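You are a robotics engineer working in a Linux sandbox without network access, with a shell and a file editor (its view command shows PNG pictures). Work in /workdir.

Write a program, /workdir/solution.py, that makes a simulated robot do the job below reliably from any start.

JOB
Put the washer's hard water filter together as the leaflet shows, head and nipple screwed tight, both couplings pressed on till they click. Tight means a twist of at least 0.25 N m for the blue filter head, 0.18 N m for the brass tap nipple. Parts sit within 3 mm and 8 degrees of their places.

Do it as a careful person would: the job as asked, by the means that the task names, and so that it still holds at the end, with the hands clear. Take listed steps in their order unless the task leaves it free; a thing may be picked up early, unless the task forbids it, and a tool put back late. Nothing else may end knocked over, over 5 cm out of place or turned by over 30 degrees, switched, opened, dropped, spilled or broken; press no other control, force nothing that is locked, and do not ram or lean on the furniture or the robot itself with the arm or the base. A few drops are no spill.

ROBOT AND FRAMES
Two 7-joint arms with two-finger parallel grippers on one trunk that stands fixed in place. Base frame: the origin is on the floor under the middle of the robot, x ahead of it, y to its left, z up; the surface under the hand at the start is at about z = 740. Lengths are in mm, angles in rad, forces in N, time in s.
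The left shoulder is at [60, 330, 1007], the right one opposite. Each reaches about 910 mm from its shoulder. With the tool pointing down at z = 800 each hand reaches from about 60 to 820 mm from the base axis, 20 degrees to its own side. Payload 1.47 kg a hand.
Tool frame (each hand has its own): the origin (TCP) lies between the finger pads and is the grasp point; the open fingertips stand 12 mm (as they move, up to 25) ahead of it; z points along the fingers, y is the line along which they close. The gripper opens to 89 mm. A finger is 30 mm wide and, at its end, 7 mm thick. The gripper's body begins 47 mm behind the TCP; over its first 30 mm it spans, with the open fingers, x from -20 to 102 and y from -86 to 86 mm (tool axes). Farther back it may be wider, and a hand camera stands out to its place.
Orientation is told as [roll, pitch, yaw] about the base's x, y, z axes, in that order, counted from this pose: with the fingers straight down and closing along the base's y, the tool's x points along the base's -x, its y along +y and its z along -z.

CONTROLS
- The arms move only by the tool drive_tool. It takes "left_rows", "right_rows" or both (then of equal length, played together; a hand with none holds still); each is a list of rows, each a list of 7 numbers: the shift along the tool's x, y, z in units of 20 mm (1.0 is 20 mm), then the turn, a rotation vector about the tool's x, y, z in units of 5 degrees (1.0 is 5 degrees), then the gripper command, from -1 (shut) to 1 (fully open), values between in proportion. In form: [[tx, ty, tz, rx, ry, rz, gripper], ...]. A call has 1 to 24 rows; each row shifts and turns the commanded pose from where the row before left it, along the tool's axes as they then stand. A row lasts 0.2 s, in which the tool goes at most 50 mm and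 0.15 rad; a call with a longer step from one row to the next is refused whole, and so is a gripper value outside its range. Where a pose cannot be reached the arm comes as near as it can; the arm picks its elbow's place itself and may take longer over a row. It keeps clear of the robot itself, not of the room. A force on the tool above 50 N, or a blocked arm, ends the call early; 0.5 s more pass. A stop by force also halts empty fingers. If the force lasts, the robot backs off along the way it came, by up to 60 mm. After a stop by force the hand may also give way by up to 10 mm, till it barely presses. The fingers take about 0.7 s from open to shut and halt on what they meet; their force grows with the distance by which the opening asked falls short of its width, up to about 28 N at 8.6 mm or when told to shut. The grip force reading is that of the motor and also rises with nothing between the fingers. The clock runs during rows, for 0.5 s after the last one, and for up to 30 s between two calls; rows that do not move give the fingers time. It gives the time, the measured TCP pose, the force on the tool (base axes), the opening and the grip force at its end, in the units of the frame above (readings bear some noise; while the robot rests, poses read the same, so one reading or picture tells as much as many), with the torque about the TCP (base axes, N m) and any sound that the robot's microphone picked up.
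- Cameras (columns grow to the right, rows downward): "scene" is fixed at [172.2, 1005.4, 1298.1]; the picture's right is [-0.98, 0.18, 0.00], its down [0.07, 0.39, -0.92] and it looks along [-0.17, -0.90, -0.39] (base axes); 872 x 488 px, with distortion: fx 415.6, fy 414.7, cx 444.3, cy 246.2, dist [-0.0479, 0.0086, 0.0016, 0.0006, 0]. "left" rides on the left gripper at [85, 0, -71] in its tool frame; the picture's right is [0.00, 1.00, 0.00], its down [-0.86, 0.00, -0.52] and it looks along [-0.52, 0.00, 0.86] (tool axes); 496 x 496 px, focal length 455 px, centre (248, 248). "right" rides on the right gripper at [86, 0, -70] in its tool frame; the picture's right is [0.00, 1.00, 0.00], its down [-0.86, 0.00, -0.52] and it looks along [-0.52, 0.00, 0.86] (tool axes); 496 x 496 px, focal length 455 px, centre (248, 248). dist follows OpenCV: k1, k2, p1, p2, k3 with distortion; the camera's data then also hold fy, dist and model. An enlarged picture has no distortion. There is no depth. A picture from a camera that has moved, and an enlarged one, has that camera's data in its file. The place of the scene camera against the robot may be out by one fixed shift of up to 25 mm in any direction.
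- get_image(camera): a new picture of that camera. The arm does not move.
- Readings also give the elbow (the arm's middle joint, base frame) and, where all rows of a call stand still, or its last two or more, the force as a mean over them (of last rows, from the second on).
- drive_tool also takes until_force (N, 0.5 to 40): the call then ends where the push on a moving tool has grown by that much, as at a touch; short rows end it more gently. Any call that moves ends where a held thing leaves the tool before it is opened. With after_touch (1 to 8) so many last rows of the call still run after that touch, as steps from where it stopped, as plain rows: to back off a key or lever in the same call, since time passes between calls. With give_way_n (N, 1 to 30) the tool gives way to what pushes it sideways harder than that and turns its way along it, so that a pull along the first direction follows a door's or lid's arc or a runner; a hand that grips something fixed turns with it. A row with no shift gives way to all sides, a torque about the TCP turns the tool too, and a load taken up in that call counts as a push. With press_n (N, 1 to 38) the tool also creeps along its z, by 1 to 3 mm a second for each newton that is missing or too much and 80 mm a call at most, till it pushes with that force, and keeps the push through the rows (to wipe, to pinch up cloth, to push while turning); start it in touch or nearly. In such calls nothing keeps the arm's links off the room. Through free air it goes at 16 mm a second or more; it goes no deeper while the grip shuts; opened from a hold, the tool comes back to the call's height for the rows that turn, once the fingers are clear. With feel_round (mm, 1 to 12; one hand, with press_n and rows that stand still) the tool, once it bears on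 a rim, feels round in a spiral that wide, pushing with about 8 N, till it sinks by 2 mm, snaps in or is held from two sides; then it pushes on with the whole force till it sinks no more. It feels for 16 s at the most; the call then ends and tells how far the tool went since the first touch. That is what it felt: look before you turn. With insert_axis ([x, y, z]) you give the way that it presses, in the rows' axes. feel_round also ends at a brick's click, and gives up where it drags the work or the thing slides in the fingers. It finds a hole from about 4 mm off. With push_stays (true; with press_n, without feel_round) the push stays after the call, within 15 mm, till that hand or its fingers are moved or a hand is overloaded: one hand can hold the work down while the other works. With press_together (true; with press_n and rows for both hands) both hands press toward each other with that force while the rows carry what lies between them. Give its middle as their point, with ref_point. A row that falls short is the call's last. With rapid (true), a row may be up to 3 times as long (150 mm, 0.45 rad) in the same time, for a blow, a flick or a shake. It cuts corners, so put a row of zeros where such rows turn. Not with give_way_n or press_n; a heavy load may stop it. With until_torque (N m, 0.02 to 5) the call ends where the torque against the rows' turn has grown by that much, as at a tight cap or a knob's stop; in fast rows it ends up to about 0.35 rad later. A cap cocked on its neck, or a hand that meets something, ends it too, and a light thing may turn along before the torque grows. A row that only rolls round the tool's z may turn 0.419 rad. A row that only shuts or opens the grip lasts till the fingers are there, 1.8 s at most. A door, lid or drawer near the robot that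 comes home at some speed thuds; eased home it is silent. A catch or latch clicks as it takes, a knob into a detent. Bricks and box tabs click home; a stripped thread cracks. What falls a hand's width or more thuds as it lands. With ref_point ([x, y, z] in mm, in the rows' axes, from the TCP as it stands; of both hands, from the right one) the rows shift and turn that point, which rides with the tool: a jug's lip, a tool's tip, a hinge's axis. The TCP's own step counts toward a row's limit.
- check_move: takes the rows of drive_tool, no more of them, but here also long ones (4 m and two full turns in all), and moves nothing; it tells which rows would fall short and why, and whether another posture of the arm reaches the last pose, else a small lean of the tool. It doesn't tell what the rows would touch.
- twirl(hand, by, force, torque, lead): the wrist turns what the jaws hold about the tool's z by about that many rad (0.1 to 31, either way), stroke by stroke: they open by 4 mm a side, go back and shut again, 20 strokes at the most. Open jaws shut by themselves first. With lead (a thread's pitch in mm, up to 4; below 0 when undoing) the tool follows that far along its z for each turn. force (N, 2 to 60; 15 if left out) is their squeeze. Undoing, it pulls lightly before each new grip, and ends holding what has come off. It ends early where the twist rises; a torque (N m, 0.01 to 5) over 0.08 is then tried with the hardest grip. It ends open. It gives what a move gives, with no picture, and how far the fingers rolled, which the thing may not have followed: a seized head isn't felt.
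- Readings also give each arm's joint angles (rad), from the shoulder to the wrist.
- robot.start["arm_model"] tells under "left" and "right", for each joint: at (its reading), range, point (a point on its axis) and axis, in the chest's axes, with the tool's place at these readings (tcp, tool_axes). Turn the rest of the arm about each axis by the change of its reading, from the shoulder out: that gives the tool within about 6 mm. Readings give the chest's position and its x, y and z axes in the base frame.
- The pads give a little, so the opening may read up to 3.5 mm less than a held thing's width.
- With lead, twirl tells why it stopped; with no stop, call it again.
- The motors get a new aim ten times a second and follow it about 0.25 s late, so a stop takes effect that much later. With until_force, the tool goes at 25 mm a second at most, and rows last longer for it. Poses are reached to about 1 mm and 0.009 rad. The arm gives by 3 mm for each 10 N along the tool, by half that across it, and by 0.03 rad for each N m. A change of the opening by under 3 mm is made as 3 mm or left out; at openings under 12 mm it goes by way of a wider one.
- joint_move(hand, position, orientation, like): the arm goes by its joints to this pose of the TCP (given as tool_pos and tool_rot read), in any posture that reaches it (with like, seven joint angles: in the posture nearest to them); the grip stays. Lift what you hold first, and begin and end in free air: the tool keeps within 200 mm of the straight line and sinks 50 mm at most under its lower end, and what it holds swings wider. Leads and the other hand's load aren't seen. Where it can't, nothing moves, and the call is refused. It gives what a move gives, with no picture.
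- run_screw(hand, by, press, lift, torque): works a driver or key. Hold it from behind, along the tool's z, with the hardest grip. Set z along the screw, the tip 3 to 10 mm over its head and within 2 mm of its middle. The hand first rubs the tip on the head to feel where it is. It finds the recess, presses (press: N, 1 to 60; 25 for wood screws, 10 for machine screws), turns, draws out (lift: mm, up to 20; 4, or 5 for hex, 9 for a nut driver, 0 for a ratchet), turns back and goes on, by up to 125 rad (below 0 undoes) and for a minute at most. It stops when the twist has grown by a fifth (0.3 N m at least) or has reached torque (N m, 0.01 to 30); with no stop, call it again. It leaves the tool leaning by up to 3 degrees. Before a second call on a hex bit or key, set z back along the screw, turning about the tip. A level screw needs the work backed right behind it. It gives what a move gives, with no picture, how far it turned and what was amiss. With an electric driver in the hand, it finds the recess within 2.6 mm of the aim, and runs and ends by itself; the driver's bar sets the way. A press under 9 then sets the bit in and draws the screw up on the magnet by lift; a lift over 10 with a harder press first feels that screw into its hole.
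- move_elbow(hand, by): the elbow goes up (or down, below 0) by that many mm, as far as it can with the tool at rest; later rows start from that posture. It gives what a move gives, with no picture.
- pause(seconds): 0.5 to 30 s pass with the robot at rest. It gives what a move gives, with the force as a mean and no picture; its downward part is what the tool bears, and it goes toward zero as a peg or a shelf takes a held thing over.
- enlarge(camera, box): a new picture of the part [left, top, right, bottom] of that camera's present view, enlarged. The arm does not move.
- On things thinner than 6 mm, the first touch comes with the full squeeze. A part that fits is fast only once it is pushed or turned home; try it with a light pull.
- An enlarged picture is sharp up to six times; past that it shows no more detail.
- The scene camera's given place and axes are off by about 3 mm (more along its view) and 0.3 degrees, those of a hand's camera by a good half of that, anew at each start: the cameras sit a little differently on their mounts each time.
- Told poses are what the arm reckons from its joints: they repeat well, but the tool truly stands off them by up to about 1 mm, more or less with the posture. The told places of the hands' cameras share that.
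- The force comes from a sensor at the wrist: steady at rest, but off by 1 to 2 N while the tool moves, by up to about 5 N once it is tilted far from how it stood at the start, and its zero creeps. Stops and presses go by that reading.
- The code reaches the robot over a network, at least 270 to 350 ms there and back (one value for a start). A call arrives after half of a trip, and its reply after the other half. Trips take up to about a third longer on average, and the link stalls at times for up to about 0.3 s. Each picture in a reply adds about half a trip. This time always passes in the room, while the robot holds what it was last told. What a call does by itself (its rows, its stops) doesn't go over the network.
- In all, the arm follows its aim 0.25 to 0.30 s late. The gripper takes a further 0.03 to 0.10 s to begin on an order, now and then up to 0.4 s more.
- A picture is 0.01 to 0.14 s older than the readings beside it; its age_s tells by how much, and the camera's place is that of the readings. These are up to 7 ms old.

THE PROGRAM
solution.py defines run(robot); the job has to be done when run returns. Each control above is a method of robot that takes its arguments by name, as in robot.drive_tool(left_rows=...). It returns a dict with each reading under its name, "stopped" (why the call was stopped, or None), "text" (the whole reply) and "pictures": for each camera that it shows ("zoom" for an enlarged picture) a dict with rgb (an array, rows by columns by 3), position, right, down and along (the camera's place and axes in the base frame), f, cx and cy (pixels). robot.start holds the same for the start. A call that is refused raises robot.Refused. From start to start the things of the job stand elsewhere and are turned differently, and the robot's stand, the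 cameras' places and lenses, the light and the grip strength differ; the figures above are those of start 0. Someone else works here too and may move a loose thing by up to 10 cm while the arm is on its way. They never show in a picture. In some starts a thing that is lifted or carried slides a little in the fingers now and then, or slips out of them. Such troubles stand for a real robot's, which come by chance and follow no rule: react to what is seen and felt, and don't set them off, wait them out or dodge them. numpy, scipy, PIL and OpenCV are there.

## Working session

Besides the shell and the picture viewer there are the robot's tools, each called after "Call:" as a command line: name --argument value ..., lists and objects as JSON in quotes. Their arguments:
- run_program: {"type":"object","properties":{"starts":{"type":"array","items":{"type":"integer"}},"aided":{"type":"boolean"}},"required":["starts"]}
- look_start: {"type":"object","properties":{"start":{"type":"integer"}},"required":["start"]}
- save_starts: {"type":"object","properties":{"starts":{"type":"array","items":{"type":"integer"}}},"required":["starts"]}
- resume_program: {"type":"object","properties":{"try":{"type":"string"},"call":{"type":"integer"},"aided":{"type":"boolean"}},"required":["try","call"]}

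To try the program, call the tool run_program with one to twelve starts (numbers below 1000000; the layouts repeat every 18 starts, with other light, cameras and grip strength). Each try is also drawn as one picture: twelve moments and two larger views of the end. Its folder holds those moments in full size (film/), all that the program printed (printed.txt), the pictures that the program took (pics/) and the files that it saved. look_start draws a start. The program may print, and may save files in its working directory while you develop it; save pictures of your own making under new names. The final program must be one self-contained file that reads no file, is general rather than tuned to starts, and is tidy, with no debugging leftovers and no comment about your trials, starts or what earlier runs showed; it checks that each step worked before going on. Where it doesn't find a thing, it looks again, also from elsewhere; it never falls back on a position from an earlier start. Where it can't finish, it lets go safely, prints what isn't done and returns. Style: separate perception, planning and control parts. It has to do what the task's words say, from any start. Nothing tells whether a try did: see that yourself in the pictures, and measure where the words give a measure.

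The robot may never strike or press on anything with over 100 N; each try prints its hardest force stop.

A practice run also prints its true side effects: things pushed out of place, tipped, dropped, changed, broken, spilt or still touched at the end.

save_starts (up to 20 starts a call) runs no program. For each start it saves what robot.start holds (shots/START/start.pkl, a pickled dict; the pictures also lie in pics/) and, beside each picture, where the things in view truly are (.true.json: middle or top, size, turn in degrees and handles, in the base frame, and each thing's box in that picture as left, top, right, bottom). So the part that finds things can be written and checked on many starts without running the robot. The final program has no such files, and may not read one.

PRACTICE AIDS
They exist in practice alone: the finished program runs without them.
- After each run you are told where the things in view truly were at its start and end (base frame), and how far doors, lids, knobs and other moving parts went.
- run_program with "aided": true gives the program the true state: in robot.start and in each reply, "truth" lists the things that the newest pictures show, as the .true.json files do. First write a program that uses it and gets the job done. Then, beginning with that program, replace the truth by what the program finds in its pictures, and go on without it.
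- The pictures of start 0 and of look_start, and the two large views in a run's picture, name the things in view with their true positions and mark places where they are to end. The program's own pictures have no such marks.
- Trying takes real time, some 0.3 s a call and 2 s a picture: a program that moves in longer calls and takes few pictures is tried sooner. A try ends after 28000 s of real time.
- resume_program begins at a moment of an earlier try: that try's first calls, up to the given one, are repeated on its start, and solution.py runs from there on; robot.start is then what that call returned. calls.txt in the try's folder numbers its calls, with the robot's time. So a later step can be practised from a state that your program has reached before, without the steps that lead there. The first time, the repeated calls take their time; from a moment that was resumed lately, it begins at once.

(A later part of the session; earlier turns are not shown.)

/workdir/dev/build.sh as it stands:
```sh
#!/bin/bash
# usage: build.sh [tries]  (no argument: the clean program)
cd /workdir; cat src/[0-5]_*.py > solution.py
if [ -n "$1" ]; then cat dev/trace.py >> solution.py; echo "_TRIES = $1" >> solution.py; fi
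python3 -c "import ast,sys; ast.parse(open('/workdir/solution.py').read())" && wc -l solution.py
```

```bash
cd /workdir; sed -n 1,300p src/2_perception.py
```

```text
# =====================================================================================
# Perception
# =====================================================================================

WOOD_COLOUR = np.array([180.0, 160.0, 131.0])
USUAL_BRIGHTNESS = 128.0  # of the wood in a picture
EDGE_BINS = 8
SURE_MATCH, GOOD_MATCH, FAIR_MATCH, POOR_MATCH = 0.62, 0.5, 0.35, 0.2
CLEARLY_BETTER = 0.07
BY_MATCH = attrgetter("match")


def ramp(value, zero, one):
    return np.clip((value - zero) / (one - zero), 0, 1)


def band(value, low, high, soft):
    return ramp(value, low - soft, low) * ramp(value, high + soft, high)


def paint_maps(rgb):
    """How much each pixel looks like each paint, in a picture balanced on the table's wood."""
    hue, chroma, light = cv2.split(cv2.cvtColor(rgb / np.float32(WOOD_COLOUR[0]), cv2.COLOR_RGB2HSV))
    hue = (hue + 60) % 360 - 60
    neutral = ramp(chroma, 0.21, 0.13)
    bright = ramp(light, 1.15, 1.3) * ramp(chroma, 0.25, 0.35)
    vivid = np.maximum(ramp(chroma, 0.38, 0.52), bright)
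    maps = {
        BLUE: band(hue, 190, 225, 20) * ramp(chroma, 0.08, 0.22),
        GREEN: band(hue, 100, 160, 25) * ramp(chroma, 0.08, 0.2),
        RED: band(hue, -15, 9, 8) * ramp(chroma, 0.25, 0.42),
        ORANGE: band(hue, 20, 40, 8) * vivid + 0.8 * band(hue, 48, 52, 8) * bright,
        BRASS: band(hue, 35, 56, 7) * vivid,
        YELLOW: band(hue, 41, 62, 6) * vivid * ramp(light, 0.15, 0.6),
        WHITE: neutral * ramp(light, 0.7, 1.15),
        STEEL: np.maximum(neutral, ramp(chroma, 0.4, 0.3) * ramp(light, 0.7, 0.45) * 0.7),
        GREY: ramp(chroma, 0.24, 0.14) * band(light, 0.3, 0.8, 0.3),
        BLACK: ramp(light, 0.7, 0.4) * ramp(chroma, 0.42, 0.28),
        WOOD: band(hue, 28, 48, 8) * band(chroma, 0.23, 0.36, 0.07) * band(light, 0.45, 1.4, 0.15),
    }
    return np.clip([maps[paint] for paint in range(len(PAINTS))], 0, 1).astype(np.float32)


def finger_boxes(opening):
    """The corners of boxes round the fingers and their links, in the tool frame."""
    tip, inner = finger_reach(opening), opening / 2
    spans = [((-16, 16), (inner - 0.3, inner + 8), (tip + 1, tip - 12)),
             ((-16, 16), (inner - 0.3, inner + 15), (tip - 10, tip - 38)),
             ((-12, 12), (inner + 3, inner + 45), (tip - 30, -60))]
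    return [np.array(list(product(*span))) * [1, side, 1] for span in spans for side in (1, -1)]


def camera_pose(picture):
    axes = np.column_stack([picture["right"], picture["down"], picture["along"]])
    return Pose(np.array(picture["position"], float), Rotation.from_matrix(axes).as_matrix())


class Lens:
    """What has been learnt about one hand's camera: its colour cast and how it truly sits."""

    PLACE = np.array([85.15, 0.0, -70.15])  # in the tool frame
    MOUNT_SPREAD = np.array([1.5, 1.5, 2.2, 0.003, 0.003, 0.003])

    def __init__(self, picture, tool):
        self.mount = Pose(self.PLACE, tool.R.T @ camera_pose(picture).R)
        self.offsets = []  # of the camera's told places from where the tool's readings put it
        self.focal, self.size = picture["f"], picture["rgb"].shape[0]
        self.centre = np.array([picture["cx"], picture["cy"]])
        self.cast = None
        self.error = np.zeros(6)
        self.calibrated = False

    @staticmethod
    def corrected(camera, error):
        return camera @ Pose(error[:3], turn(error[3:]))

    def pose_in(self, picture, tool):
        """The camera's pose for this picture, brought into line with the tool's readings."""
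        told = camera_pose(picture)
        self.offsets.append(told.p - tool.apply(self.PLACE))
        return told.shifted(-np.median(self.offsets, axis=0))

    def box_round(self, tool, point, radius):
        """The part of the camera's view that shows a ball round this point."""
        seen = (tool @ self.mount).inverse().apply(point)
        half = np.clip(self.focal * radius / seen[2], self.size / 12, self.size / 2)
        x, y = np.clip(self.centre + self.focal * seen[:2] / seen[2], half, self.size - half)
        return [float(v) for v in (x - half, y - half, x + half, y + half)]

    def learn_cast(self, picture):
        """Take the colour cast from a picture whose middle shows mostly table."""
        middle = slice(self.size // 4, 3 * self.size // 4)
        cast = WOOD_COLOUR / np.median(picture["rgb"][middle, middle, :3], axis=(0, 1))
        self.cast = cast / cast[1]

    def calibrate(self, sightings):
        """Find the mounting error that makes views of one point agree; return what is left, in mm."""
        rays = [view.camera.inverse().apply(point) for view, point in sightings]
        height = sightings[0][1][2]

        def misfits(unknowns):
            cameras = [self.corrected(view.told, unknowns[:6]) for view, _ in sightings]
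            return np.concatenate([(camera.p + camera.R @ ray * (height - camera.p[2]) / (camera.R @ ray)[2])[:2]
                                   - unknowns[6:] for camera, ray in zip(cameras, rays)])

        best = least_squares(lambda x: np.concatenate([misfits(x) / 0.15, x[:6] / self.MOUNT_SPREAD]),
                             np.concatenate([np.zeros(6), sightings[0][1][:2]]), x_scale="jac").x
        left_over = float(np.abs(misfits(best)).max())
        if left_over < 0.6:
            self.error, self.calibrated = best[:6], True
        return left_over


class View:
    """One picture of a hand's camera, made ready for matching shapes near `focus`."""

    MARGIN = 90

    def __init__(self, picture, lens, tool, opening, focus):
        self.told = lens.pose_in(picture, tool)
        self.tool = self.told @ lens.mount.inverse()
        self.camera = lens.corrected(self.told, lens.error)
        self.eye = self.camera.p
        self.focal, self.centre = picture["f"], np.array([picture["cx"], picture["cy"]]) - 0.5
        self.scale = self.focal / np.linalg.norm(focus - self.eye)
        rgb = np.asarray(picture["rgb"], np.float32)[..., :3]
        self.clear = np.ones(rgb.shape[:2], np.uint8)
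        for box in finger_boxes(opening):
            self.cover(self.tool.apply(box), 0.0 if lens.calibrated else 2.5)
        self.rgb = self._balanced(rgb * lens.cast.astype(np.float32))
        self.shrink = min(1.0, 1.6 / self.scale)

    def _balanced(self, rgb):
        sample = rgb[::4, ::4]
        hue, chroma, light = cv2.split(cv2.cvtColor(sample, cv2.COLOR_RGB2HSV))
        wood = (self.clear[::4, ::4] > 0) & (hue > 25) & (hue < 50) & (chroma > 0.2) & (chroma < 0.4) & (light > 40)
        trust = ramp(wood.mean(), 0.03, 0.3)
        brightness = USUAL_BRIGHTNESS + (trust * (np.percentile(light[wood], 60) - USUAL_BRIGHTNESS) if trust else 0.0)
        return rgb * np.float32(WOOD_COLOUR[0] / brightness)

    def project(self, points):
        seen = (points - self.eye) @ self.camera.R
        return self.centre + self.focal * seen[..., :2] / np.maximum(seen[..., 2:], 1.0)

    def on_level(self, pixels, z):
        flat = (np.asarray(pixels, float) - self.centre) / self.focal
        rays = np.concatenate([flat, np.ones(flat.shape[:-1] + (1,))], -1) @ self.camera.R.T
        return self.eye + rays * (z - self.eye[2]) / np.minimum(rays[..., 2:], -0.05)

    def cover(self, points, margin=0.0):
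        """Leave out the region in which these points lie."""
        points = np.concatenate([points + margin * side * axis for axis in self.camera.R.T[:2] for side in (1, -1)])
        cv2.fillConvexPoly(self.clear, cv2.convexHull(np.round(self.project(points)).astype(np.int32)), 0)

    def shows(self, points):
        pixels = np.round(self.project(points)).astype(int)
        inside = ((pixels >= 2) & (pixels < len(self.clear) - 2)).all(-1)
        pixels = pixels * inside[..., None]
        return inside & (self.clear[pixels[..., 1], pixels[..., 0]] > 0)

    def _shrunk(self, image):
        return cv2.resize(image, None, fx=self.shrink, fy=self.shrink, interpolation=cv2.INTER_AREA)

    def small(self, points):
        """Where points fall in the reduced maps."""
        return (self.project(points) + 0.5) * self.shrink - 0.5

    @cached_property
    def tone(self):
        return cv2.GaussianBlur(np.sqrt(self.rgb), (0, 0), 1.0)

    @cached_property
    def paints(self):
        return paint_maps(cv2.GaussianBlur(self._shrunk(self.rgb), (0, 0), 0.6))

    @cached_property
    def darkness(self):
        return ramp(self._shrunk(self.rgb)[..., 1], 150, 60)

    @cached_property
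    def clear_small(self):
        return self._shrunk(self.clear.astype(np.float32)) > 0.9

    @cached_property
    def evidence(self):
        """Maps of paints and of edges in each direction, framed by a margin that tells nothing."""
        tone = cv2.GaussianBlur(np.sqrt(self._shrunk(self.rgb)), (0, 0), 0.7)
        gx, gy = (cv2.Sobel(tone, cv2.CV_32F, *order) / 8 for order in ((1, 0), (0, 1)))
        directions = np.arange(EDGE_BINS) * np.pi / EDGE_BINS
        slopes = [np.linalg.norm(gx * np.cos(a) + gy * np.sin(a), axis=2) for a in directions]
        whole = np.sqrt((gx ** 2 + gy ** 2).sum(2))
        edges = [cv2.GaussianBlur((slope ** 2 / (whole ** 2 + 0.12)) ** 2, (0, 0), 0.6) for slope in slopes]
        maps = np.where(self.clear_small, np.concatenate([self.paints, edges]), 0.25).astype(np.float32)
        return np.pad(maps, ((0, 0), (self.MARGIN,) * 2, (self.MARGIN,) * 2), constant_values=0.25)

    def edge_normals(self, features):
        pixels = self.project(features.edges)
        return pixels, unit(self.project(features.edges + 0.1 * features.tangents) - pixels)[:, ::-1] * [1, -1]

    def nearest_edges(self, pixels, normals, reach):
        """Distance along each normal to the clearest edge within reach, and its contrast."""
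        steps = np.arange(-np.ceil(reach) - 1.5, np.ceil(reach) + 1.6, 0.5)
        line = (pixels[:, None] + normals[:, None] * steps[:, None]).astype(np.float32)
        tones = cv2.remap(self.tone, line[..., 0], line[..., 1], cv2.INTER_LINEAR, borderMode=cv2.BORDER_REPLICATE)
        contrast, steps = np.linalg.norm(tones[:, 4:] - tones[:, :-4], axis=2), steps[2:-2]
        left, middle, right = contrast[:, :-2], contrast[:, 1:-1], contrast[:, 2:]
        peaks = middle * ((middle >= left) & (middle > right))
        row, best = np.arange(len(pixels)), np.argmax(peaks * np.exp(-(steps[1:-1] / reach) ** 2), 1)
        left, middle, right = left[row, best], middle[row, best], right[row, best]
        offset = np.clip(0.25 * (right - left) / np.maximum(2 * middle - left - right, 1e-6), -0.25, 0.25)
        return steps[1:-1][best] + offset, peaks[row, best]


def match_shifts(view, thing, shifts):
    """How well the thing, moved by each of the shifts, explains the picture (0 to 1)."""
    features = thing.part.shape.features(thing.pose, view.eye)
    if not len(features.faces) or not len(features.edges):
        return np.zeros(len(shifts))
    maps = view.evidence
    size = maps.shape[1]
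    moves = np.round(view.small(thing.middle + shifts) - view.small(thing.middle)).astype(int)

    def mean_at(points, layers):
        pixels = np.round(view.small(points)).astype(int) + view.MARGIN
        places = np.clip(pixels + moves[:, None], 0, size - 1)
        return maps.ravel()[(layers * size + places[..., 1]) * size + places[..., 0]].mean(1)

    normals = view.edge_normals(features)[1]
    directions = np.round(np.arctan2(normals[:, 1], normals[:, 0]) * EDGE_BINS / np.pi).astype(int) % EDGE_BINS
    thin = slice(None, None, 1 + len(normals) // 150)
    outline = mean_at(features.edges[thin], len(PAINTS) + directions[thin])
    paint = mean_at(features.faces, features.paints)
    apart = 1 - mean_at(features.fringe, thing.part.key_paint) if len(features.fringe) else 1.0
    return np.sqrt(outline * paint * apart)


def best_match(view, guesses, reach, step=1.5, axes=np.eye(3)[:2]):
    """The best of the guesses, each tried at all shifts along the axes within reach."""
    offsets = np.arange(-round(reach / step), round(reach / step) + 1) * step
    shifts = np.array(list(product(offsets, repeat=len(axes)))) @ axes
    best = replace(guesses[0], match=0.0)
    for guess in guesses:
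        scores = match_shifts(view, guess, shifts)
        if scores.max() > best.match:
            best = Thing(guess.part, guess.pose.shifted(shifts[scores.argmax()]), float(scores.max()))
    return best


def refine(view, thing, freedom, axes=np.eye(3)):
    """Fit the thing's edges to the picture.

    `freedom` gives the expected error of three shifts along `axes` and three turns about them.
    """
    change = np.zeros(6)
    middle, pose = thing.middle, thing.pose
    for reach in (2.5, 1.8, 1.2, 0.8, 0.6, 0.5):
        features = thing.part.shape.features(pose, view.eye).kept(view.shows)
        if len(features.edges) < 20:
            return replace(thing, match=0.0)
        pixels, normals = view.edge_normals(features)
        distances, contrast = view.nearest_edges(pixels, normals, max(1.5, reach * view.scale))
        motions = list(axes.T) + [np.cross(axis, features.edges - middle) for axis in axes.T]
        slopes = np.column_stack([np.sum((view.project(features.edges + 1e-3 * m) - pixels) * normals, 1) * 1e3
                                  for m in motions])
        spread, step = max(0.7, 0.25 * reach * view.scale), np.zeros(6)
        prior = 1 / np.maximum(freedom, 1e-5) ** 2
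        for _ in range(4):
            weights = 0.1 * np.minimum(contrast / 0.8, 1) ** 2 / (spread ** 2 + (distances - slopes @ step) ** 2)
            step = np.linalg.solve(slopes.T * weights @ slopes + np.diag(prior),
                                   slopes.T @ (weights * distances) - prior * change)
        change += step
        rotation = turn(axes @ change[3:])
        pose = Pose(middle + axes @ change[:3] + rotation @ (thing.pose.p - middle), rotation @ thing.pose.R)
    fitted = Thing(thing.part, pose)
    return replace(fitted, match=float(match_shifts(view, fitted, np.zeros((1, 3)))[0]))


def resting(part, place, heading, tilt, floor=TABLE):
    """The part at rest on a level floor, with its middle over this place."""
    axes = tilted(heading, tilt)
    if part is BOWL:
        return Thing(part, Pose(at_height(place, floor), axes))
    origin = place - axes[:, 2] * part.shape.height / 2
    return Thing(part, Pose(at_height(origin, floor + part.shape.depth_below(axes[:, 2])), axes))


def come_to_rest(thing):
    """A thing that is let go on the table stays as it is, or rocks over its rim on to its foot."""
    part = thing.part
    if part is BOWL or any(abs(thing.tilt - tilt) < 10 * DEG for tilt in part.lies_at + part.lands_at):
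        return thing
    return resting(part, thing.pose.p - part.shape.radius * (1 - np.cos(thing.tilt)) * level(thing.heading), 0.0, 0.0)


def resting_at(part, view, spot, *way):
    """As `resting`, with the part's middle at this pixel."""
    return resting(part, view.on_level(spot, resting(part, np.zeros(3), *way).middle[2]), *way)


def ways_to_rest(part, view, spot, fallen):
```

```bash
cd /workdir; sed -n 300,565p src/2_perception.py; cat /tmp/exp_perch.py; cat dev/trace.py | head -120
```

```text
def ways_to_rest(part, view, spot, fallen):
    """All the ways in which the part could rest so as to show its key paint at this pixel."""
    if part is BOWL:
        centre = view.on_level(spot, TABLE + BASE_HEIGHT)
        return [resting(part, centre - 25 * level(h), h, 0.0) for h in HEADINGS]
    floors = (TABLE + REST_HEIGHT, TABLE) if part is RING else (TABLE,)
    ways = [(0.0, 0.0, floor) for floor in floors]
    for tilt in part.lies_at + part.lands_at * fallen:
        distinct = 1 if tilt == np.pi else len(HEADINGS) // (1 + part.reversible)
        ways += [(heading, tilt, TABLE) for heading in HEADINGS[:distinct]]
    return [resting_at(part, view, spot, *way) for way in ways]


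def ways_to_be_propped(part, view, spot):
    """A small part, or the bowl's base, at this pixel with one edge on the table and the other on something."""
    if part is not BOWL:
        tilts = (14, 24, 34) if part is RING else range(22, 90 if part.reversible else 180, 23)
        return [resting_at(part, view, spot, heading, tilt * DEG) for heading, tilt in product(HEADINGS[::2], tilts)]
    guesses = []
    for heading, pivot, tilt in product(HEADINGS, HEADINGS[::3], np.array([12, 24, 36]) * DEG):
        axes = tilted(heading) @ turn(tilt * level(pivot))
        pose = Pose(UP * (TABLE - (BOWL.shape.rim @ axes[2]).min()), axes)
        deck = pose.apply([25, 0, BASE_HEIGHT])
        guesses.append(Thing(BOWL, pose.shifted(view.on_level(spot, deck[2]) - deck)))
    return guesses


def settle(view, thing):
    """Refine a thing in the ways that its support leaves free."""
    for _ in range(3):
        if thing.propped:
            thing = refine(view, thing, np.array([5, 5, 5, 0.1, 0.1, 0.1]))
    if thing.propped:
        return thing
    if thing.part is BOWL:
        return refine(view, resting(BOWL, thing.pose.p, thing.heading, 0.0), np.array([5, 5, 0, 0, 0, 0.2]))
    if abs(thing.pose.z[2]) > 0.99:
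        return refine(view, thing, np.array([5, 5, 0, 0, 0, 0]))
    return refine(view, thing, np.array([5, 5, 0.3, 0, 0.05, 0.2]), tilted(heading_of(thing.pose.z)))


def likely_spots(view, part, allowed, fallen, count=3):
    """Pixels round which the part's key paint stands out from the table or, after a fall, from the bowl's base."""
    size = view.scale * view.shrink * (38 if part is BOWL else part.shape.radius)
    paint = view.darkness if part is RING else view.paints[part.key_paint]
    inside, around = (cv2.GaussianBlur(paint * view.clear_small, (0, 0), k * size) for k in (0.55, 1.6))
    response = inside - 0.8 * around
    ground = view.paints[WOOD] + fallen * view.paints[BLUE]
    on_ground = cv2.GaussianBlur(ground, (0, 0), size + 12 * view.scale * view.shrink) > 0.25
    peak = response == ndimage.maximum_filter(response, int(size) | 1)
    rows, columns = np.nonzero(peak & (response > 0.025) & on_ground)
    spots = (np.column_stack([columns, rows]) + 0.5) / view.shrink - 0.5
    spots = spots[np.argsort(-response[rows, columns])]
    return [spot for spot in spots if allowed(view.on_level(spot, TABLE + 10))][:count]


def best_settled(view, guesses, reach, finalists=3):
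    """The best of the guesses once each is shifted within reach and the likeliest are refined."""
    step = 4.3 if guesses[0].part is BOWL else 2.0
    rough = sorted((best_match(view, [guess], reach, step) for guess in guesses), key=BY_MATCH, reverse=True)
    return max([settle(view, best_match(view, [thing], step, 0.7)) for thing in rough[:finalists]
                if thing.match >= 0.6 * rough[0].match], key=BY_MATCH)


def detect_at(view, part, spot, fallen=False, reach=14.0):
    """The best way in which the part could rest within reach of this pixel."""
    seen = best_settled(view, ways_to_rest(part, view, spot, fallen), reach)
    if fallen and seen.match < SURE_MATCH:
        aslant = best_settled(view, ways_to_be_propped(part, view, spot), reach, 10)
        return aslant if aslant.propped and aslant.match > seen.match + CLEARLY_BETTER else seen
    return seen


def detect(view, part, allowed, fallen):
    """Places where the picture seems to show the part. The thin ring may lie beside a darker thing."""
    reach = {BOWL: 30.0, RING: 60.0}.get(part, 14.0)
    return [detect_at(view, part, spot, fallen, reach) for spot in likely_spots(view, part, allowed, fallen)]


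def identify(view, guess, parts, fallen):
    """Which of the parts an enlarged view shows where this one was guessed."""
    spot = view.project(guess.middle)
    rivals = [recheck(view, guess, fallen)]
    if guess.part is not BOWL:
        rivals += [detect_at(view, part, spot, reach=26.0 if fallen else 14.0)
                   for part in parts if part is not guess.part]
    return max(rivals, key=BY_MATCH)


def refit_bowl(view, pose):
    """The bowl near this pose, or end for end: where the tube hides much of the base, the two look alike."""
    def near(half_turn):
        turned = [Thing(BOWL, pose.rolled((half_turn + angle) * DEG)) for angle in (0, -6, 6)]
        return settle(view, best_match(view, turned, 9.0, 1.0))

    same_way, other_way = near(0), near(180)
    return other_way if other_way.match > max(same_way.match, SURE_MATCH) else same_way


def recheck(view, thing, fallen=True):
    """The thing as this picture shows it, if it is still about where it was."""
    if thing.part is BOWL:
        as_before = refine(view, thing, np.array([1.0, 1.0, 0, 0, 0, 0.02]))
        afresh, margin = refit_bowl(view, thing.pose), 0.04
    else:
        as_before = settle(view, best_match(view, [thing], 9.0, 1.0))
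        afresh = detect_at(view, thing.part, view.project(thing.middle), fallen)
        margin = CLEARLY_BETTER if abs(afresh.tilt - as_before.tilt) > 45 * DEG else 0.02
    return afresh if afresh.match > as_before.match + margin else as_before


def fit_landmark(view, landmark):
    """Where an upright part of the filter is, at its known height."""
    return refine(view, best_match(view, [landmark], 5.0, 0.7), np.array([3.0, 3.0, 0, 0, 0, 0]))


def fit_droop(view, load):
    """How a ring hangs from the fingers that hold its wall."""
    grip = UP * finger_reach(RING.width)
    droops = np.arange(-24, 25, 1.5) * DEG
    hangs = [Pose(grip, turn([droop, 0, 0])) @ load.pose.shifted(-grip) for droop in droops]
    matches = np.array([best_match(view, [Thing(RING, view.tool @ hang)], 1.5, 0.5, view.tool.R.T[:2]).match
                        for hang in hangs])
    best = np.argmax(matches - 0.5 * np.minimum(np.abs(droops), 0.1))
    return Thing(RING, hangs[best], float(matches[best]))


def fit_in_hand(view, load):
    """Where a held part sits between the fingers: a little aside, or sunk along their pads."""
    if load.part is RING:
        return fit_droop(view, load)
    expected = Thing(load.part, view.tool @ load.pose)
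    sight, across = unit(expected.middle - view.eye), view.tool.R[:, 1]
    axes = np.column_stack([unit(np.cross(across, sight)), across, sight])
    sunk = best_match(view, [replace(expected, pose=expected.pose.shifted(-4 * UP))], 9.0, 0.5, UP[None])
    kept, sunk = (refine(view, guess, np.array([1.0, 0.2, 2.0, 0.0, 0.01, 0.0]), axes) for guess in (expected, sunk))
    best = sunk if sunk.match > kept.match + CLEARLY_BETTER else kept
    aside, down = (np.linalg.solve(np.column_stack([way, across, sight]), best.middle - expected.middle)[0] * way
                   for way in (unit(np.cross(across, UP)), UP))
    shift = aside if np.linalg.norm(aside) < 1.8 else down
    return Thing(load.part, view.tool.inverse() @ expected.pose.shifted(shift), best.match)


def paint_share(view, points, paint):
    """How much of this paint the picture shows at these points."""
    columns, rows = np.round(view.small(points[view.shows(points)])).astype(int).T
    return float(view.paints[paint][rows, columns].sum()) / max(len(rows), 1)


def shows_paint(view, thing):
    """Whether the picture has the thing's key paint where it should be."""
    features = thing.part.shape.features(thing.pose, view.eye)
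    return paint_share(view, features.faces[features.paints == thing.part.key_paint], thing.part.key_paint) > 0.25


def shows_ribs(view, strainer):
    """Whether light and dark alternate round the strainer's disc, half of which the flange may hide."""
    circle = strainer.pose.apply(Solid.around(15.0, 2.8, np.arange(0, 360, 4) * DEG))
    pixels = np.round(view.project(circle)).astype(int)
    tones = view.tone[..., 1][tuple(np.clip(pixels, 0, len(view.tone) - 1).T[::-1])]
    return np.percentile(np.abs(np.diff(tones)), 70) > 0.38


def fit_height(view, thing, low, high):
    """The part, kept on its upright axis, at the height between these that suits the picture best."""
    middle = Thing(thing.part, Pose(at_height(thing.pose.p, TABLE + (low + high) / 2), thing.pose.R))
    rises = np.arange(low - high, high - low + 1, 8.0) / 2
    guesses = [replace(middle, pose=middle.pose.shifted(UP * rise)) for rise in rises]
    up_and_across = np.array([UP, unit(np.cross(UP, view.eye - middle.middle))])
    return refine(view, best_match(view, guesses, 3.0, 0.5, up_and_across), np.array([0.3, 0.3, 2.0, 0.01, 0.01, 0.0]))


def fit_ring(view, home):
    """The ring as it lies on its flange, is wedged aslant on the neck, hangs from it or rests on the rim."""
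    across = unit(np.cross(UP, view.eye - home.middle))

    def by_flanks(ring):
        top = ring.pose.apply(Solid.around(25.6, 5.0, np.arange(0, 360, 3) * DEG))
        top = top[np.argsort(top @ across)]
        black = np.mean([paint_share(view, flank, BLACK) for flank in (top[:15], top[-15:])])
        return replace(ring, match=ring.match * float(ramp(black, 0.1, 0.8)))

    def fitted(ways, freedom):
        poses = [Pose(at_height(home.pose.p + aside * level(heading), TABLE + height), tilted(heading, tilt * DEG))
                 for height, aside, tilt in ways for heading in (HEADINGS if tilt else [0.0])]
        guesses = sorted((by_flanks(best_match(view, [Thing(RING, pose)], 3.0, 1.0)) for pose in poses), key=BY_MATCH)
        return [by_flanks(refine(view, guess, np.array(freedom))) for guess in guesses[-4:]]

    askew = [(NECK_TOP, 0, 0), (93.5, 0, 12), (94.5, 0, 16), (94.5, 0, 21),
             (94, 5, 30), (93.5, 8, 39), (93, 10, 47), (92.5, 11, 55)]
    return max(fitted([(home.pose.p[2] - TABLE, 0, 0)], [1.0, 1.0, 1.0, 0.01, 0.01, 0.0])
               + fitted(askew, [1.5, 1.5, 1.5, 0.08, 0.08, 0.08]), key=BY_MATCH)


class Room:
    """The table as the pictures show it: its near edge, the wall at its right and what stands on it."""

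    CELL = 5.0
    XS, YS = np.arange(150, 1000, CELL), np.arange(-750, 460, CELL)
    LEAFLET_LEAN = 33 * DEG

    def __init__(self):
        self.cells = np.stack(np.broadcast_arrays(self.XS[:, None], self.YS, TABLE), -1)
        self.colours = []
        self.near, self.wall, self.doubt = 250.0, -490.0, 90.0
        self.back = np.full(len(self.YS), 2000.0)
        self.clutter = []

    def add(self, view):
        pixels = view.project(self.cells).astype(np.float32)
        colour = cv2.remap(cv2.blur(view.rgb, (3, 3)), pixels[..., 0], pixels[..., 1], cv2.INTER_LINEAR)
        self.colours.append(np.where(view.shows(self.cells)[..., None], colour, np.nan))

    @staticmethod
    def _rise(places, layers, within):
        """Where, along the first axis of the layers, the values rise most."""
        steps = np.ma.masked_invalid(np.concatenate([layer[3:] - layer[:-3] for layer in layers], 1))
        rises = np.ma.median(steps, axis=1).filled(0.0) * (steps.count(1) > 20)
        middles = (places[3:] + places[:-3]) / 2
        return float(middles[np.argmax(np.convolve(rises, np.ones(3), "same") * within(middles))])

    def measure(self, things):
        """Work out the bounds; every thing that was found lies inside them."""
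        places = np.array([thing.middle[:2] for thing in things])
        self.doubt = 5.0
        light = [np.log(colour[:, self.YS > -450, 0] + 5) for colour in self.colours]
        self.near = self._rise(self.XS, light, lambda x: x < places[:, 0].min() - 15)
        warmth = [np.log((colour[..., 1] + 5) / (colour[..., 2] + 5))[self.XS > self.near + 20].T
                  for colour in self.colours]
        self.wall = self._rise(self.YS, warmth, lambda y: y < places[:, 1].min() - 15)
        wood = np.max([paint_maps(np.nan_to_num(colour))[WOOD] for colour in self.colours], 0)
        seen = np.any([np.isfinite(colour[..., 0]) for colour in self.colours], 0)
        apart = np.linalg.norm(self.cells[:, :, None, :2] - places, axis=-1).min(-1)
        other = (wood < 0.35) & seen & (apart > 45) & (self.XS[:, None] > self.near + 25) & (self.YS > self.wall + 30)
        solid = ndimage.binary_closing(other, np.ones((3, 3))) | ~seen
        large = other & ndimage.binary_opening(solid, np.ones((14, 14)))
        large = ndimage.binary_opening(large, np.ones((3, 14)))
        self.back = ndimage.minimum_filter1d(np.where(large, self.XS[:, None], 2000.0).min(0), 13)
        small = ndimage.binary_opening(other & (apart > 110) & (self.XS[:, None] < self.back - 20), np.ones((3, 3)))
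        self.clutter = [(*self.cells[box].mean((0, 1))[:2], self.CELL * np.hypot(*small[box].shape) / 2, TABLE + 40)
                        for box in ndimage.find_objects(ndimage.label(small)[0])]

    def behind(self, points):
        return np.interp(points[..., 1], self.YS, self.back)

    def clearance(self, points):
        """Distance to the wall, or to the leaflet that leans back from its foot."""
        leaflet = ((self.behind(points) - points[..., 0]) * np.cos(self.LEAFLET_LEAN)
                   + (points[..., 2] - TABLE) * np.sin(self.LEAFLET_LEAN))
        return np.minimum(points[..., 1] - self.wall, leaflet)

    def holds(self, point):
        """Whether a part may lie here."""
        return self.inset(point) > -self.doubt and point[0] < min(self.behind(point) - 8, 830) and point[1] < 400

    def inset(self, points):
        """How far inside the table's bounds the points lie."""
        x, y = points[..., 0], points[..., 1]
        return np.minimum.reduce([x - self.near, y - self.wall, self.behind(points) - x])



def _EXP(job):
    W = job.world
    job.persist(job.scout.survey); job.persist(job.station_bowl)
    rng = np.random.default_rng(int(abs(W.things[BOWL].pose.p).sum() * 1000))
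    rest = W.things[RING].middle
    empty = rng.random() < 0.65
    if empty:
        job.persist(lambda: job.worker.move(*job.planner.shift(job.scout.locate(RING))))
    pool = [0, 2, 6, 6, 5, 7, 8, 9, 3] if empty else [0, 1, 2, 3, 6]
    def get(step):
        job.worker.unload(); job.scout.locate(BOWL); job.find(step); return job.fetch(step)
    for k in dict.fromkeys(rng.permutation(pool)[:4]):
        step = LEAFLET[k]
        try: hand = job.persist(get, step)
        except Trouble as e: print("COULD NOT GET", step.part.name); continue
        kind = rng.choice(["rest", "base"])
        for _ in range(150):
            d = level(rng.uniform(0, 7))
            if kind == "rest": p = at_height(rest + d * rng.uniform(0, 30), TABLE + rng.uniform(28, 45))
            else: p = at_height(W.things[BOWL].pose.apply([rng.uniform(38, 72), rng.uniform(-28, 28), 0]), TABLE + rng.uniform(34, 50))
            pose = Pose(p, tilted(rng.uniform(0, 7), rng.uniform(0, 0.4)) @ tilted(rng.uniform(0, 7))) @ hand.load.pose.inverse()
            if not np.isfinite(job.planner.rate(hand, [pose], hand.opening + 16, 4.0, load=hand.load)[0]): continue
            try: job.mover.travel(hand, pose.shifted(UP * 70)); hand.slide(pose, 10.0)
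            except Trouble: continue
            break
        else: print("NO DROP", step.part.name, kind); job.worker.make_safe(); continue
        print("DROP", step.part.name, kind, "call", _S["n"]); job.planner.dead_ends.clear(); job.fetches.clear()
        try: hand.open_to(hand.opening + 16); hand.slide(hand.aim.shifted(UP * 10))
        except Trouble: job.worker.make_safe()
        open("ckpt.txt", "a").write(f"{_S['n']} fit {_dumps(job)}\n"); _log("DROPPED", step.part.name, kind)
        try: job.persist(get, step); print("  GOT IT"); job.persist(job.worker.unload)
        except Trouble as e: print("  FAILED", e); break


# ---------------- dev trace ----------------
import pickle as _pk, time as _tm, traceback as _tb, json as _js
np.set_printoptions(precision=1, suppress=True, linewidth=200)
_L = open("log.txt", "w"); _S = {"n": 0, "pic": 0, "truth": {}, "fits": [], "depth": 0, "clock": 0}
_TN = {'steel strainer': STRAINER, 'white pleated cartridge': WHITE_CARTRIDGE, 'green divider': DIVIDER, 'orange descaler cartridge': ORANGE_CARTRIDGE, 'black sealing ring': RING, 'blue filter head': HEAD, 'red screen washer': WASHER, 'brass tap nipple': NIPPLE, 'yellow hose coupling': YELLOW_COUPLING, 'grey hose coupling': GREY_COUPLING, 'clear filter bowl': BOWL}
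def _log(*a):
    print(f"{_S['n']:4d} {_S['clock']:6.1f}", *a, file=_L, flush=True)
_call = Link.call
def _traced(self, control, **k):
    try:
        r = _call(self, control, **k)
    except Trouble as e:
        _log("REFUSED", control, k.get("hand"), np.array(k.get("position", 0)), np.array(k.get("orientation", 0)) / DEG, np.array(k.get("like", 0)), str(e)[24:]); raise
    _S["n"] += 1; _S["clock"] = r.get("clock", _S["clock"])
    if control in ("get_image", "enlarge"):
        _S["pic"] += 1
        t = r.get("truth") or []
        t = t["things"] if isinstance(t, dict) else t
        _S["truth"] = {_TN[x["name"]]: x for x in t if x["name"] in _TN}
        return r
    side = k.get("hand") or ("left" if "left_rows" in k else "right")
    extra = [l for l in r["text"].split("\n") if l and not l.startswith(("left_", "right_", "chest", "clock", "head pan", "left joints", "right joints"))]
    rows = k.get(side + "_rows"); R = Rotation.from_euler("xyz", r[side + "_tool_rot"]).as_matrix() @ TOOL_DOWN
    what = f"rows{len(rows)} g{(rows[-1][6] + 1) * 44.5:.0f}" + "".join(f" {a[6]}{v:.2g}" for a, v in k.items() if a.startswith("until")) if rows else control[:5]
    dq = f" dq{np.abs(np.array(k['like']) - r[side + '_joint angles']).max():.2f}" if "like" in k else ""
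    _log("   ", side[0].upper(), what, r[side + "_tool_pos"], f"h{heading_of(R[:, 0]) / DEG:.0f} l{angle_between(-R[:, 2], UP) / DEG:.0f}{dq}", "F", r[side + "_wrist_force"], "T", r[side + "_wrist_torque"], "o", r[side + "_opening"], " | ".join(e[:18] if e.startswith("stopped in row") and "as was asked" in e else e[:170] for e in extra))
    return r
Link.call = _traced
_vinit = View.__init__
def _vi(self, picture, lens, tool, opening, focus):
    self.rec = dict(pic=_S["pic"], mount=(lens.mount.p, lens.mount.R), cast=lens.cast, error=lens.error, calibrated=lens.calibrated, opening=opening, focus=focus, covers=None)
    self.truth = _S["truth"]; _vinit(self, picture, lens, tool, opening, focus); self.rec["covers"] = []; self.rec["shift"] = camera_pose(picture).p - self.told.p; self.rec["resid"] = (lens.offsets[-1], turn_between(tool.R, self.tool.R), tool.R)
View.__init__ = _vi
_vc = View.cover
def _cover(self, points, margin=0.0):
    if self.rec["covers"] is not None: self.rec["covers"].append((points, margin))
    _vc(self, points, margin)
View.cover = _cover
def _flat(t): return (t.part.name, t.pose.p, t.pose.R, t.match)
def _wrapfit(name):
    f = globals()[name]
    def g(view, thing, *a):
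        _S["depth"] += 1
        try: out = f(view, thing, *a)
        finally: _S["depth"] -= 1
        if _S["depth"]: return out
        w, b = out, thing
        if name == "fit_in_hand": w, b = (Thing(t.part, view.tool @ t.pose) for t in (out, thing))
        part = BOWL if out.part in (FLANGE, SPIGOT, ROD) else out.part
        t = view.truth.get(part); note = ""
        if t:
            c = np.array(t["centre"], float); m = w.middle
            if part is BOWL:
                c = c + (36 if out.part is SPIGOT else -20) * level(t["yaw"] * DEG); c[2] = m[2]
            note = f"err {m - c} true tilt {t['tilt']}" + (f" yaw {t['yaw']}" if part is BOWL else "")
        _log(f"  {name} p{view.rec['pic']} {out.part.name} m{out.match:.2f} at {w.middle} tilt {w.tilt / DEG:.1f} h{w.heading / DEG:.0f} moved {w.middle - b.middle}", note)
        _S["fits"].append(dict(view.rec, fn=name, thing=_flat(thing), args=() if name == "identify" else a, out=_flat(out), truth=t))
        return out
    globals()[name] = g
for _n in ("identify", "recheck", "fit_landmark", "fit_in_hand", "fit_height", "fit_ring"): _wrapfit(_n)
def _show(x):
    if isinstance(x, Step): return x.part.name
    if isinstance(x, Part): return x.name
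    if isinstance(x, Hand): return x.side
    if isinstance(x, Thing): return f"{x.part.name}@{x.middle} t{x.tilt / DEG:.0f} h{x.heading / DEG:.0f}"
    if isinstance(x, Grasp): return f"{x.hand.side} {x.load.part.name} cost {x.cost:.1f}"
    return ""
def _wrapm(cls, name):
    f = getattr(cls, name)
    def g(self, *a):
        _log(f"{name.upper()}", *map(_show, a))
        try: return f(self, *a)
        except Trouble as e:
            if not getattr(e, "told", 0): _log("TROUBLE", type(e).__name__, e); e.told = 1
            raise
    setattr(cls, name, g)
for _c, _ns in ((Job, "fit station_bowl make_room"), (Worker, "take set_down seat screw steady_bowl make_safe press_again tamp smooth_down take_off"), (Scout, "survey inspect")):
    for _n in _ns.split(): _wrapm(_c, _n)
_cal = Lens.calibrate
def _calib(self, s):
    r = _cal(self, s); _log("CALIBRATED", f"{r:.2f}", self.error[:3], self.error[3:] * 1000); return r
Lens.calibrate = _calib
# checkpoints
import io as _io, base64 as _b64, zlib as _zl
def _named():
    d = {k: v for k, v in globals().items() if isinstance(v, (Part, Step)) or (isinstance(v, type) and v.__module__ == Job.__module__)}
    d.update({f"step{i}": s for i, s in enumerate(LEAFLET)}); return d
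def _dumps(job):
    ids = {id(v): k for k, v in _named().items()}; ids[id(job.planner.hands[0].link.robot)] = "robot"; ids[id(job.planner.hands[0].link.reading)] = "reading"
    ids[id(job.world.room.cells)] = "cells"; ids[id(job.world.room.colours)] = "colours"
    class P(_pk.Pickler):
        def persistent_id(self, o): return ids.get(id(o))
    f = _io.BytesIO(); P(f).dump(job); return _b64.b64encode(_zl.compress(f.getvalue())).decode()
def _loads(blob, robot):
    d = dict(_named(), robot=robot, reading=robot.start, cells=Room().cells, colours=[])
    class U(_pk.Unpickler):
        def persistent_load(self, k): return d[k]
    return U(_io.BytesIO(_zl.decompress(_b64.b64decode(blob)))).load()
def _ckpt(cls, name):
    f = getattr(cls, name)
    def g(self, *a):
        if _S.get("job"): open("ckpt.txt", "a").write(f"{_S['n']} {name} {_dumps(_S['job'])}\n")
        return f(self, *a)
    setattr(cls, name, g)
for _c, _n in ((Job, "fit"), (Worker, "seat"), (Worker, "screw")): _ckpt(_c, _n)
_pi = Scout.peer_in
def _peer(self, step):
    out = _pi(self, step); t = _S["truth"].get(step.part); _log("PEER", step.part.name, out, t and (t["centre"], t["tilt"])); return out
Scout.peer_in = _peer
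_sr = shows_ribs
def shows_ribs(view, strainer):
    pixels = np.round(view.project(strainer.pose.apply(Solid.around(15.0, 2.8, np.arange(0, 360, 4) * DEG)))).astype(int)
    _log(f"  ribs p{view.rec['pic']} {np.percentile(np.abs(np.diff(view.tone[..., 1][tuple(np.clip(pixels, 0, len(view.tone) - 1).T[::-1])])), 70):.2f}"); return _sr(view, strainer)
_ps = paint_share
def paint_share(v, p, k):
    r = _ps(v, p, k); _S["depth"] or _log(f"  paint p{v.rec['pic']} {PAINTS[k]} {r:.2f}"); return r
_BLOB = None; _EXP = None
def run(robot):
```

```bash
cd /workdir; ls runs | tail -15; grep -n "DROPPED\|TROUBLE\|TAKE \|SET_DOWN" runs/060_start5*/log.txt | cut -c1-200 | tail -40
```

```text
059_start321
059_start322
059_start323
060_start11
060_start13
060_start15
060_start16
060_start17
060_start2
060_start3
060_start4
060_start5
060_start6
060_start7
060_start9
30:  31   69.5 TAKE right filter bowl cost 7.1
38:  38   86.1 SET_DOWN right filter bowl@[520.  20. 791.] t0 h75 
44:  43   99.1 TAKE right sealing ring cost 8.2
53:  51  113.9 SET_DOWN right sealing ring@[ 600.  -280.   742.5] t0 h120 
55:  52  118.2 TROUBLE Trouble the sealing ring has slipped
67:  65  159.9 TAKE right sealing ring cost 1.4
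76:  73  184.5 SET_DOWN right sealing ring@[ 600.  -280.   742.5] t0 h30 
92:  87  208.1 TAKE right screen washer cost 3.3
107: 100  240.5 DROPPED screen washer base
112: 105  248.3 TAKE left screen washer cost 10.9
121: 113  268.9 SET_DOWN left screen washer@[540.  180.  747.2] t115 h120 
127: 118  280.1 TAKE left screen washer cost 9.2
134: 124  292.8 TROUBLE Trouble the fingers missed the screen washer
138: 126  297.1 TAKE left screen washer cost 10.9
145: 132  311.1 TROUBLE Trouble the fingers missed the screen washer
150: 134  315.5 TAKE left screen washer cost 4.9
159: 142  329.2 SET_DOWN left screen washer@[540. 180. 747.] t117 h-150 
164: 146  343.6 TAKE left screen washer cost 9.6
171: 152  359.4 TROUBLE Trouble the fingers missed the screen washer
175: 154  363.8 TAKE left screen washer cost 11.8
183: 161  378.6 TROUBLE Trouble the fingers missed the screen washer
187: 163  383.0 TAKE right screen washer cost 15.3
196: 171  402.7 TROUBLE Trouble the fingers missed the screen washer
```

```bash
cd /workdir; tail -30 dev/trace.py; cat dev/multi.py; cat dev/resume.sh; cat dev/ck.py
```

```text
        return f(self, *a)
    setattr(cls, name, g)
for _c, _n in ((Job, "fit"), (Worker, "seat"), (Worker, "screw")): _ckpt(_c, _n)
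_pi = Scout.peer_in
def _peer(self, step):
    out = _pi(self, step); t = _S["truth"].get(step.part); _log("PEER", step.part.name, out, t and (t["centre"], t["tilt"])); return out
Scout.peer_in = _peer
_sr = shows_ribs
def shows_ribs(view, strainer):
    pixels = np.round(view.project(strainer.pose.apply(Solid.around(15.0, 2.8, np.arange(0, 360, 4) * DEG)))).astype(int)
    _log(f"  ribs p{view.rec['pic']} {np.percentile(np.abs(np.diff(view.tone[..., 1][tuple(np.clip(pixels, 0, len(view.tone) - 1).T[::-1])])), 70):.2f}"); return _sr(view, strainer)
_ps = paint_share
def paint_share(v, p, k):
    r = _ps(v, p, k); _S["depth"] or _log(f"  paint p{v.rec['pic']} {PAINTS[k]} {r:.2f}"); return r
_BLOB = None; _EXP = None
def run(robot):
    if _BLOB:
        job = _loads(_BLOB, robot); globals()["_RESUMED"] = 1; Scout.survey = lambda self: None; _S["n"] = _N0; job.__dict__.setdefault("fetches", Counter())
    else: job = _MAKE(robot) if "_MAKE" in globals() else Job(robot)
    job.TRIES = _TRIES; _S["job"] = None
    try:
        if _EXP: _EXP(job)
        else:
            _S["job"] = job
            job.run()
    except Exception:
        _log("CRASH", _tb.format_exc()); print(_tb.format_exc()[-900:])
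    r = job.world.room
    _log("END", len(job.done), f"cpu {_tm.process_time():.0f}")
    _pk.dump(dict(fits=_S["fits"], room=(r.near, r.wall, r.back, r.clutter)), open("fits.pkl", "wb"))
"""multi.py tries [exp.py|-] run:call:stop_part ...  one solution.py for several resumes"""
import sys,subprocess
subprocess.run(['/workdir/dev/build.sh',sys.argv[1]],stdout=subprocess.DEVNULL)
D={}
for a in sys.argv[3:]:
    run,call,stop=a.split(':'); call=int(call)
    blob=[l.split()[2] for l in open(f'/workdir/runs/{run}/ckpt.txt') if int(l.split()[0])==call][0]
    t=[float(l.split()[1]) for l in open(f'/workdir/runs/{run}/log.txt') if l.split() and l.split()[0]==str(call)][-1]
    D[t]=(blob,call,stop); print(run,call,t)
open('/workdir/solution.py','a').write(f'''
_BLOBS = {D!r}
_run0, _fit0 = run, Job.fit
def _fit1(self, step):
    _fit0(self, step)
    if step.part is globals().get(_STOP): raise RuntimeError("stop here")
Job.fit = _fit1
def run(robot):
    global _BLOB, _N0, _STOP
    t = min(_BLOBS, key=lambda t: abs(t - robot.start["clock"])); print("resume at", t, robot.start["clock"])
    _BLOB, _N0, _STOP = _BLOBS[t]
    _run0(robot)
''' + (open(sys.argv[2]).read() if sys.argv[2]!='-' else ''))
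#!/bin/bash
# resume.sh run call [tries] [experiment.py]
cd /workdir; dev/build.sh ${3:-3} >/dev/null
awk -v n=$2 '$1==n{b=$3} END{if(b=="")exit 1; print "_BLOB = \"" b "\"; _N0 = " n}' runs/$1/ckpt.txt >> solution.py || echo NO CHECKPOINT
[ -n "$4" ] && cat $4 >> solution.py; wc -c solution.py
"""load a checkpoint offline: job = load(run, call)"""
import pickle,glob,os,sys
os.chdir('/tmp')
for f in sorted(glob.glob('/workdir/src/[0-5]_*.py')): exec(compile(open(f).read(),f,'exec'))
exec(open('/workdir/dev/trace.py').read())
def load(run,call):
    blob=[l.split()[2] for l in open(f'/workdir/runs/{run}/ckpt.txt') if int(l.split()[0])==call][0]
    class Rob: start={}
    job=_loads(blob,Rob); r=Rob.start
    for h in job.planner.hands:
        r[h.side+'_tool_pos']=h.aim.p; r[h.side+'_tool_rot']=Rotation.from_matrix(h.aim.R@TOOL_DOWN).as_euler('xyz'); r[h.side+'_joint angles']=h.arm.solve([h.aim])[0][0]; r[h.side+'_opening']=h.asked
    return job
```

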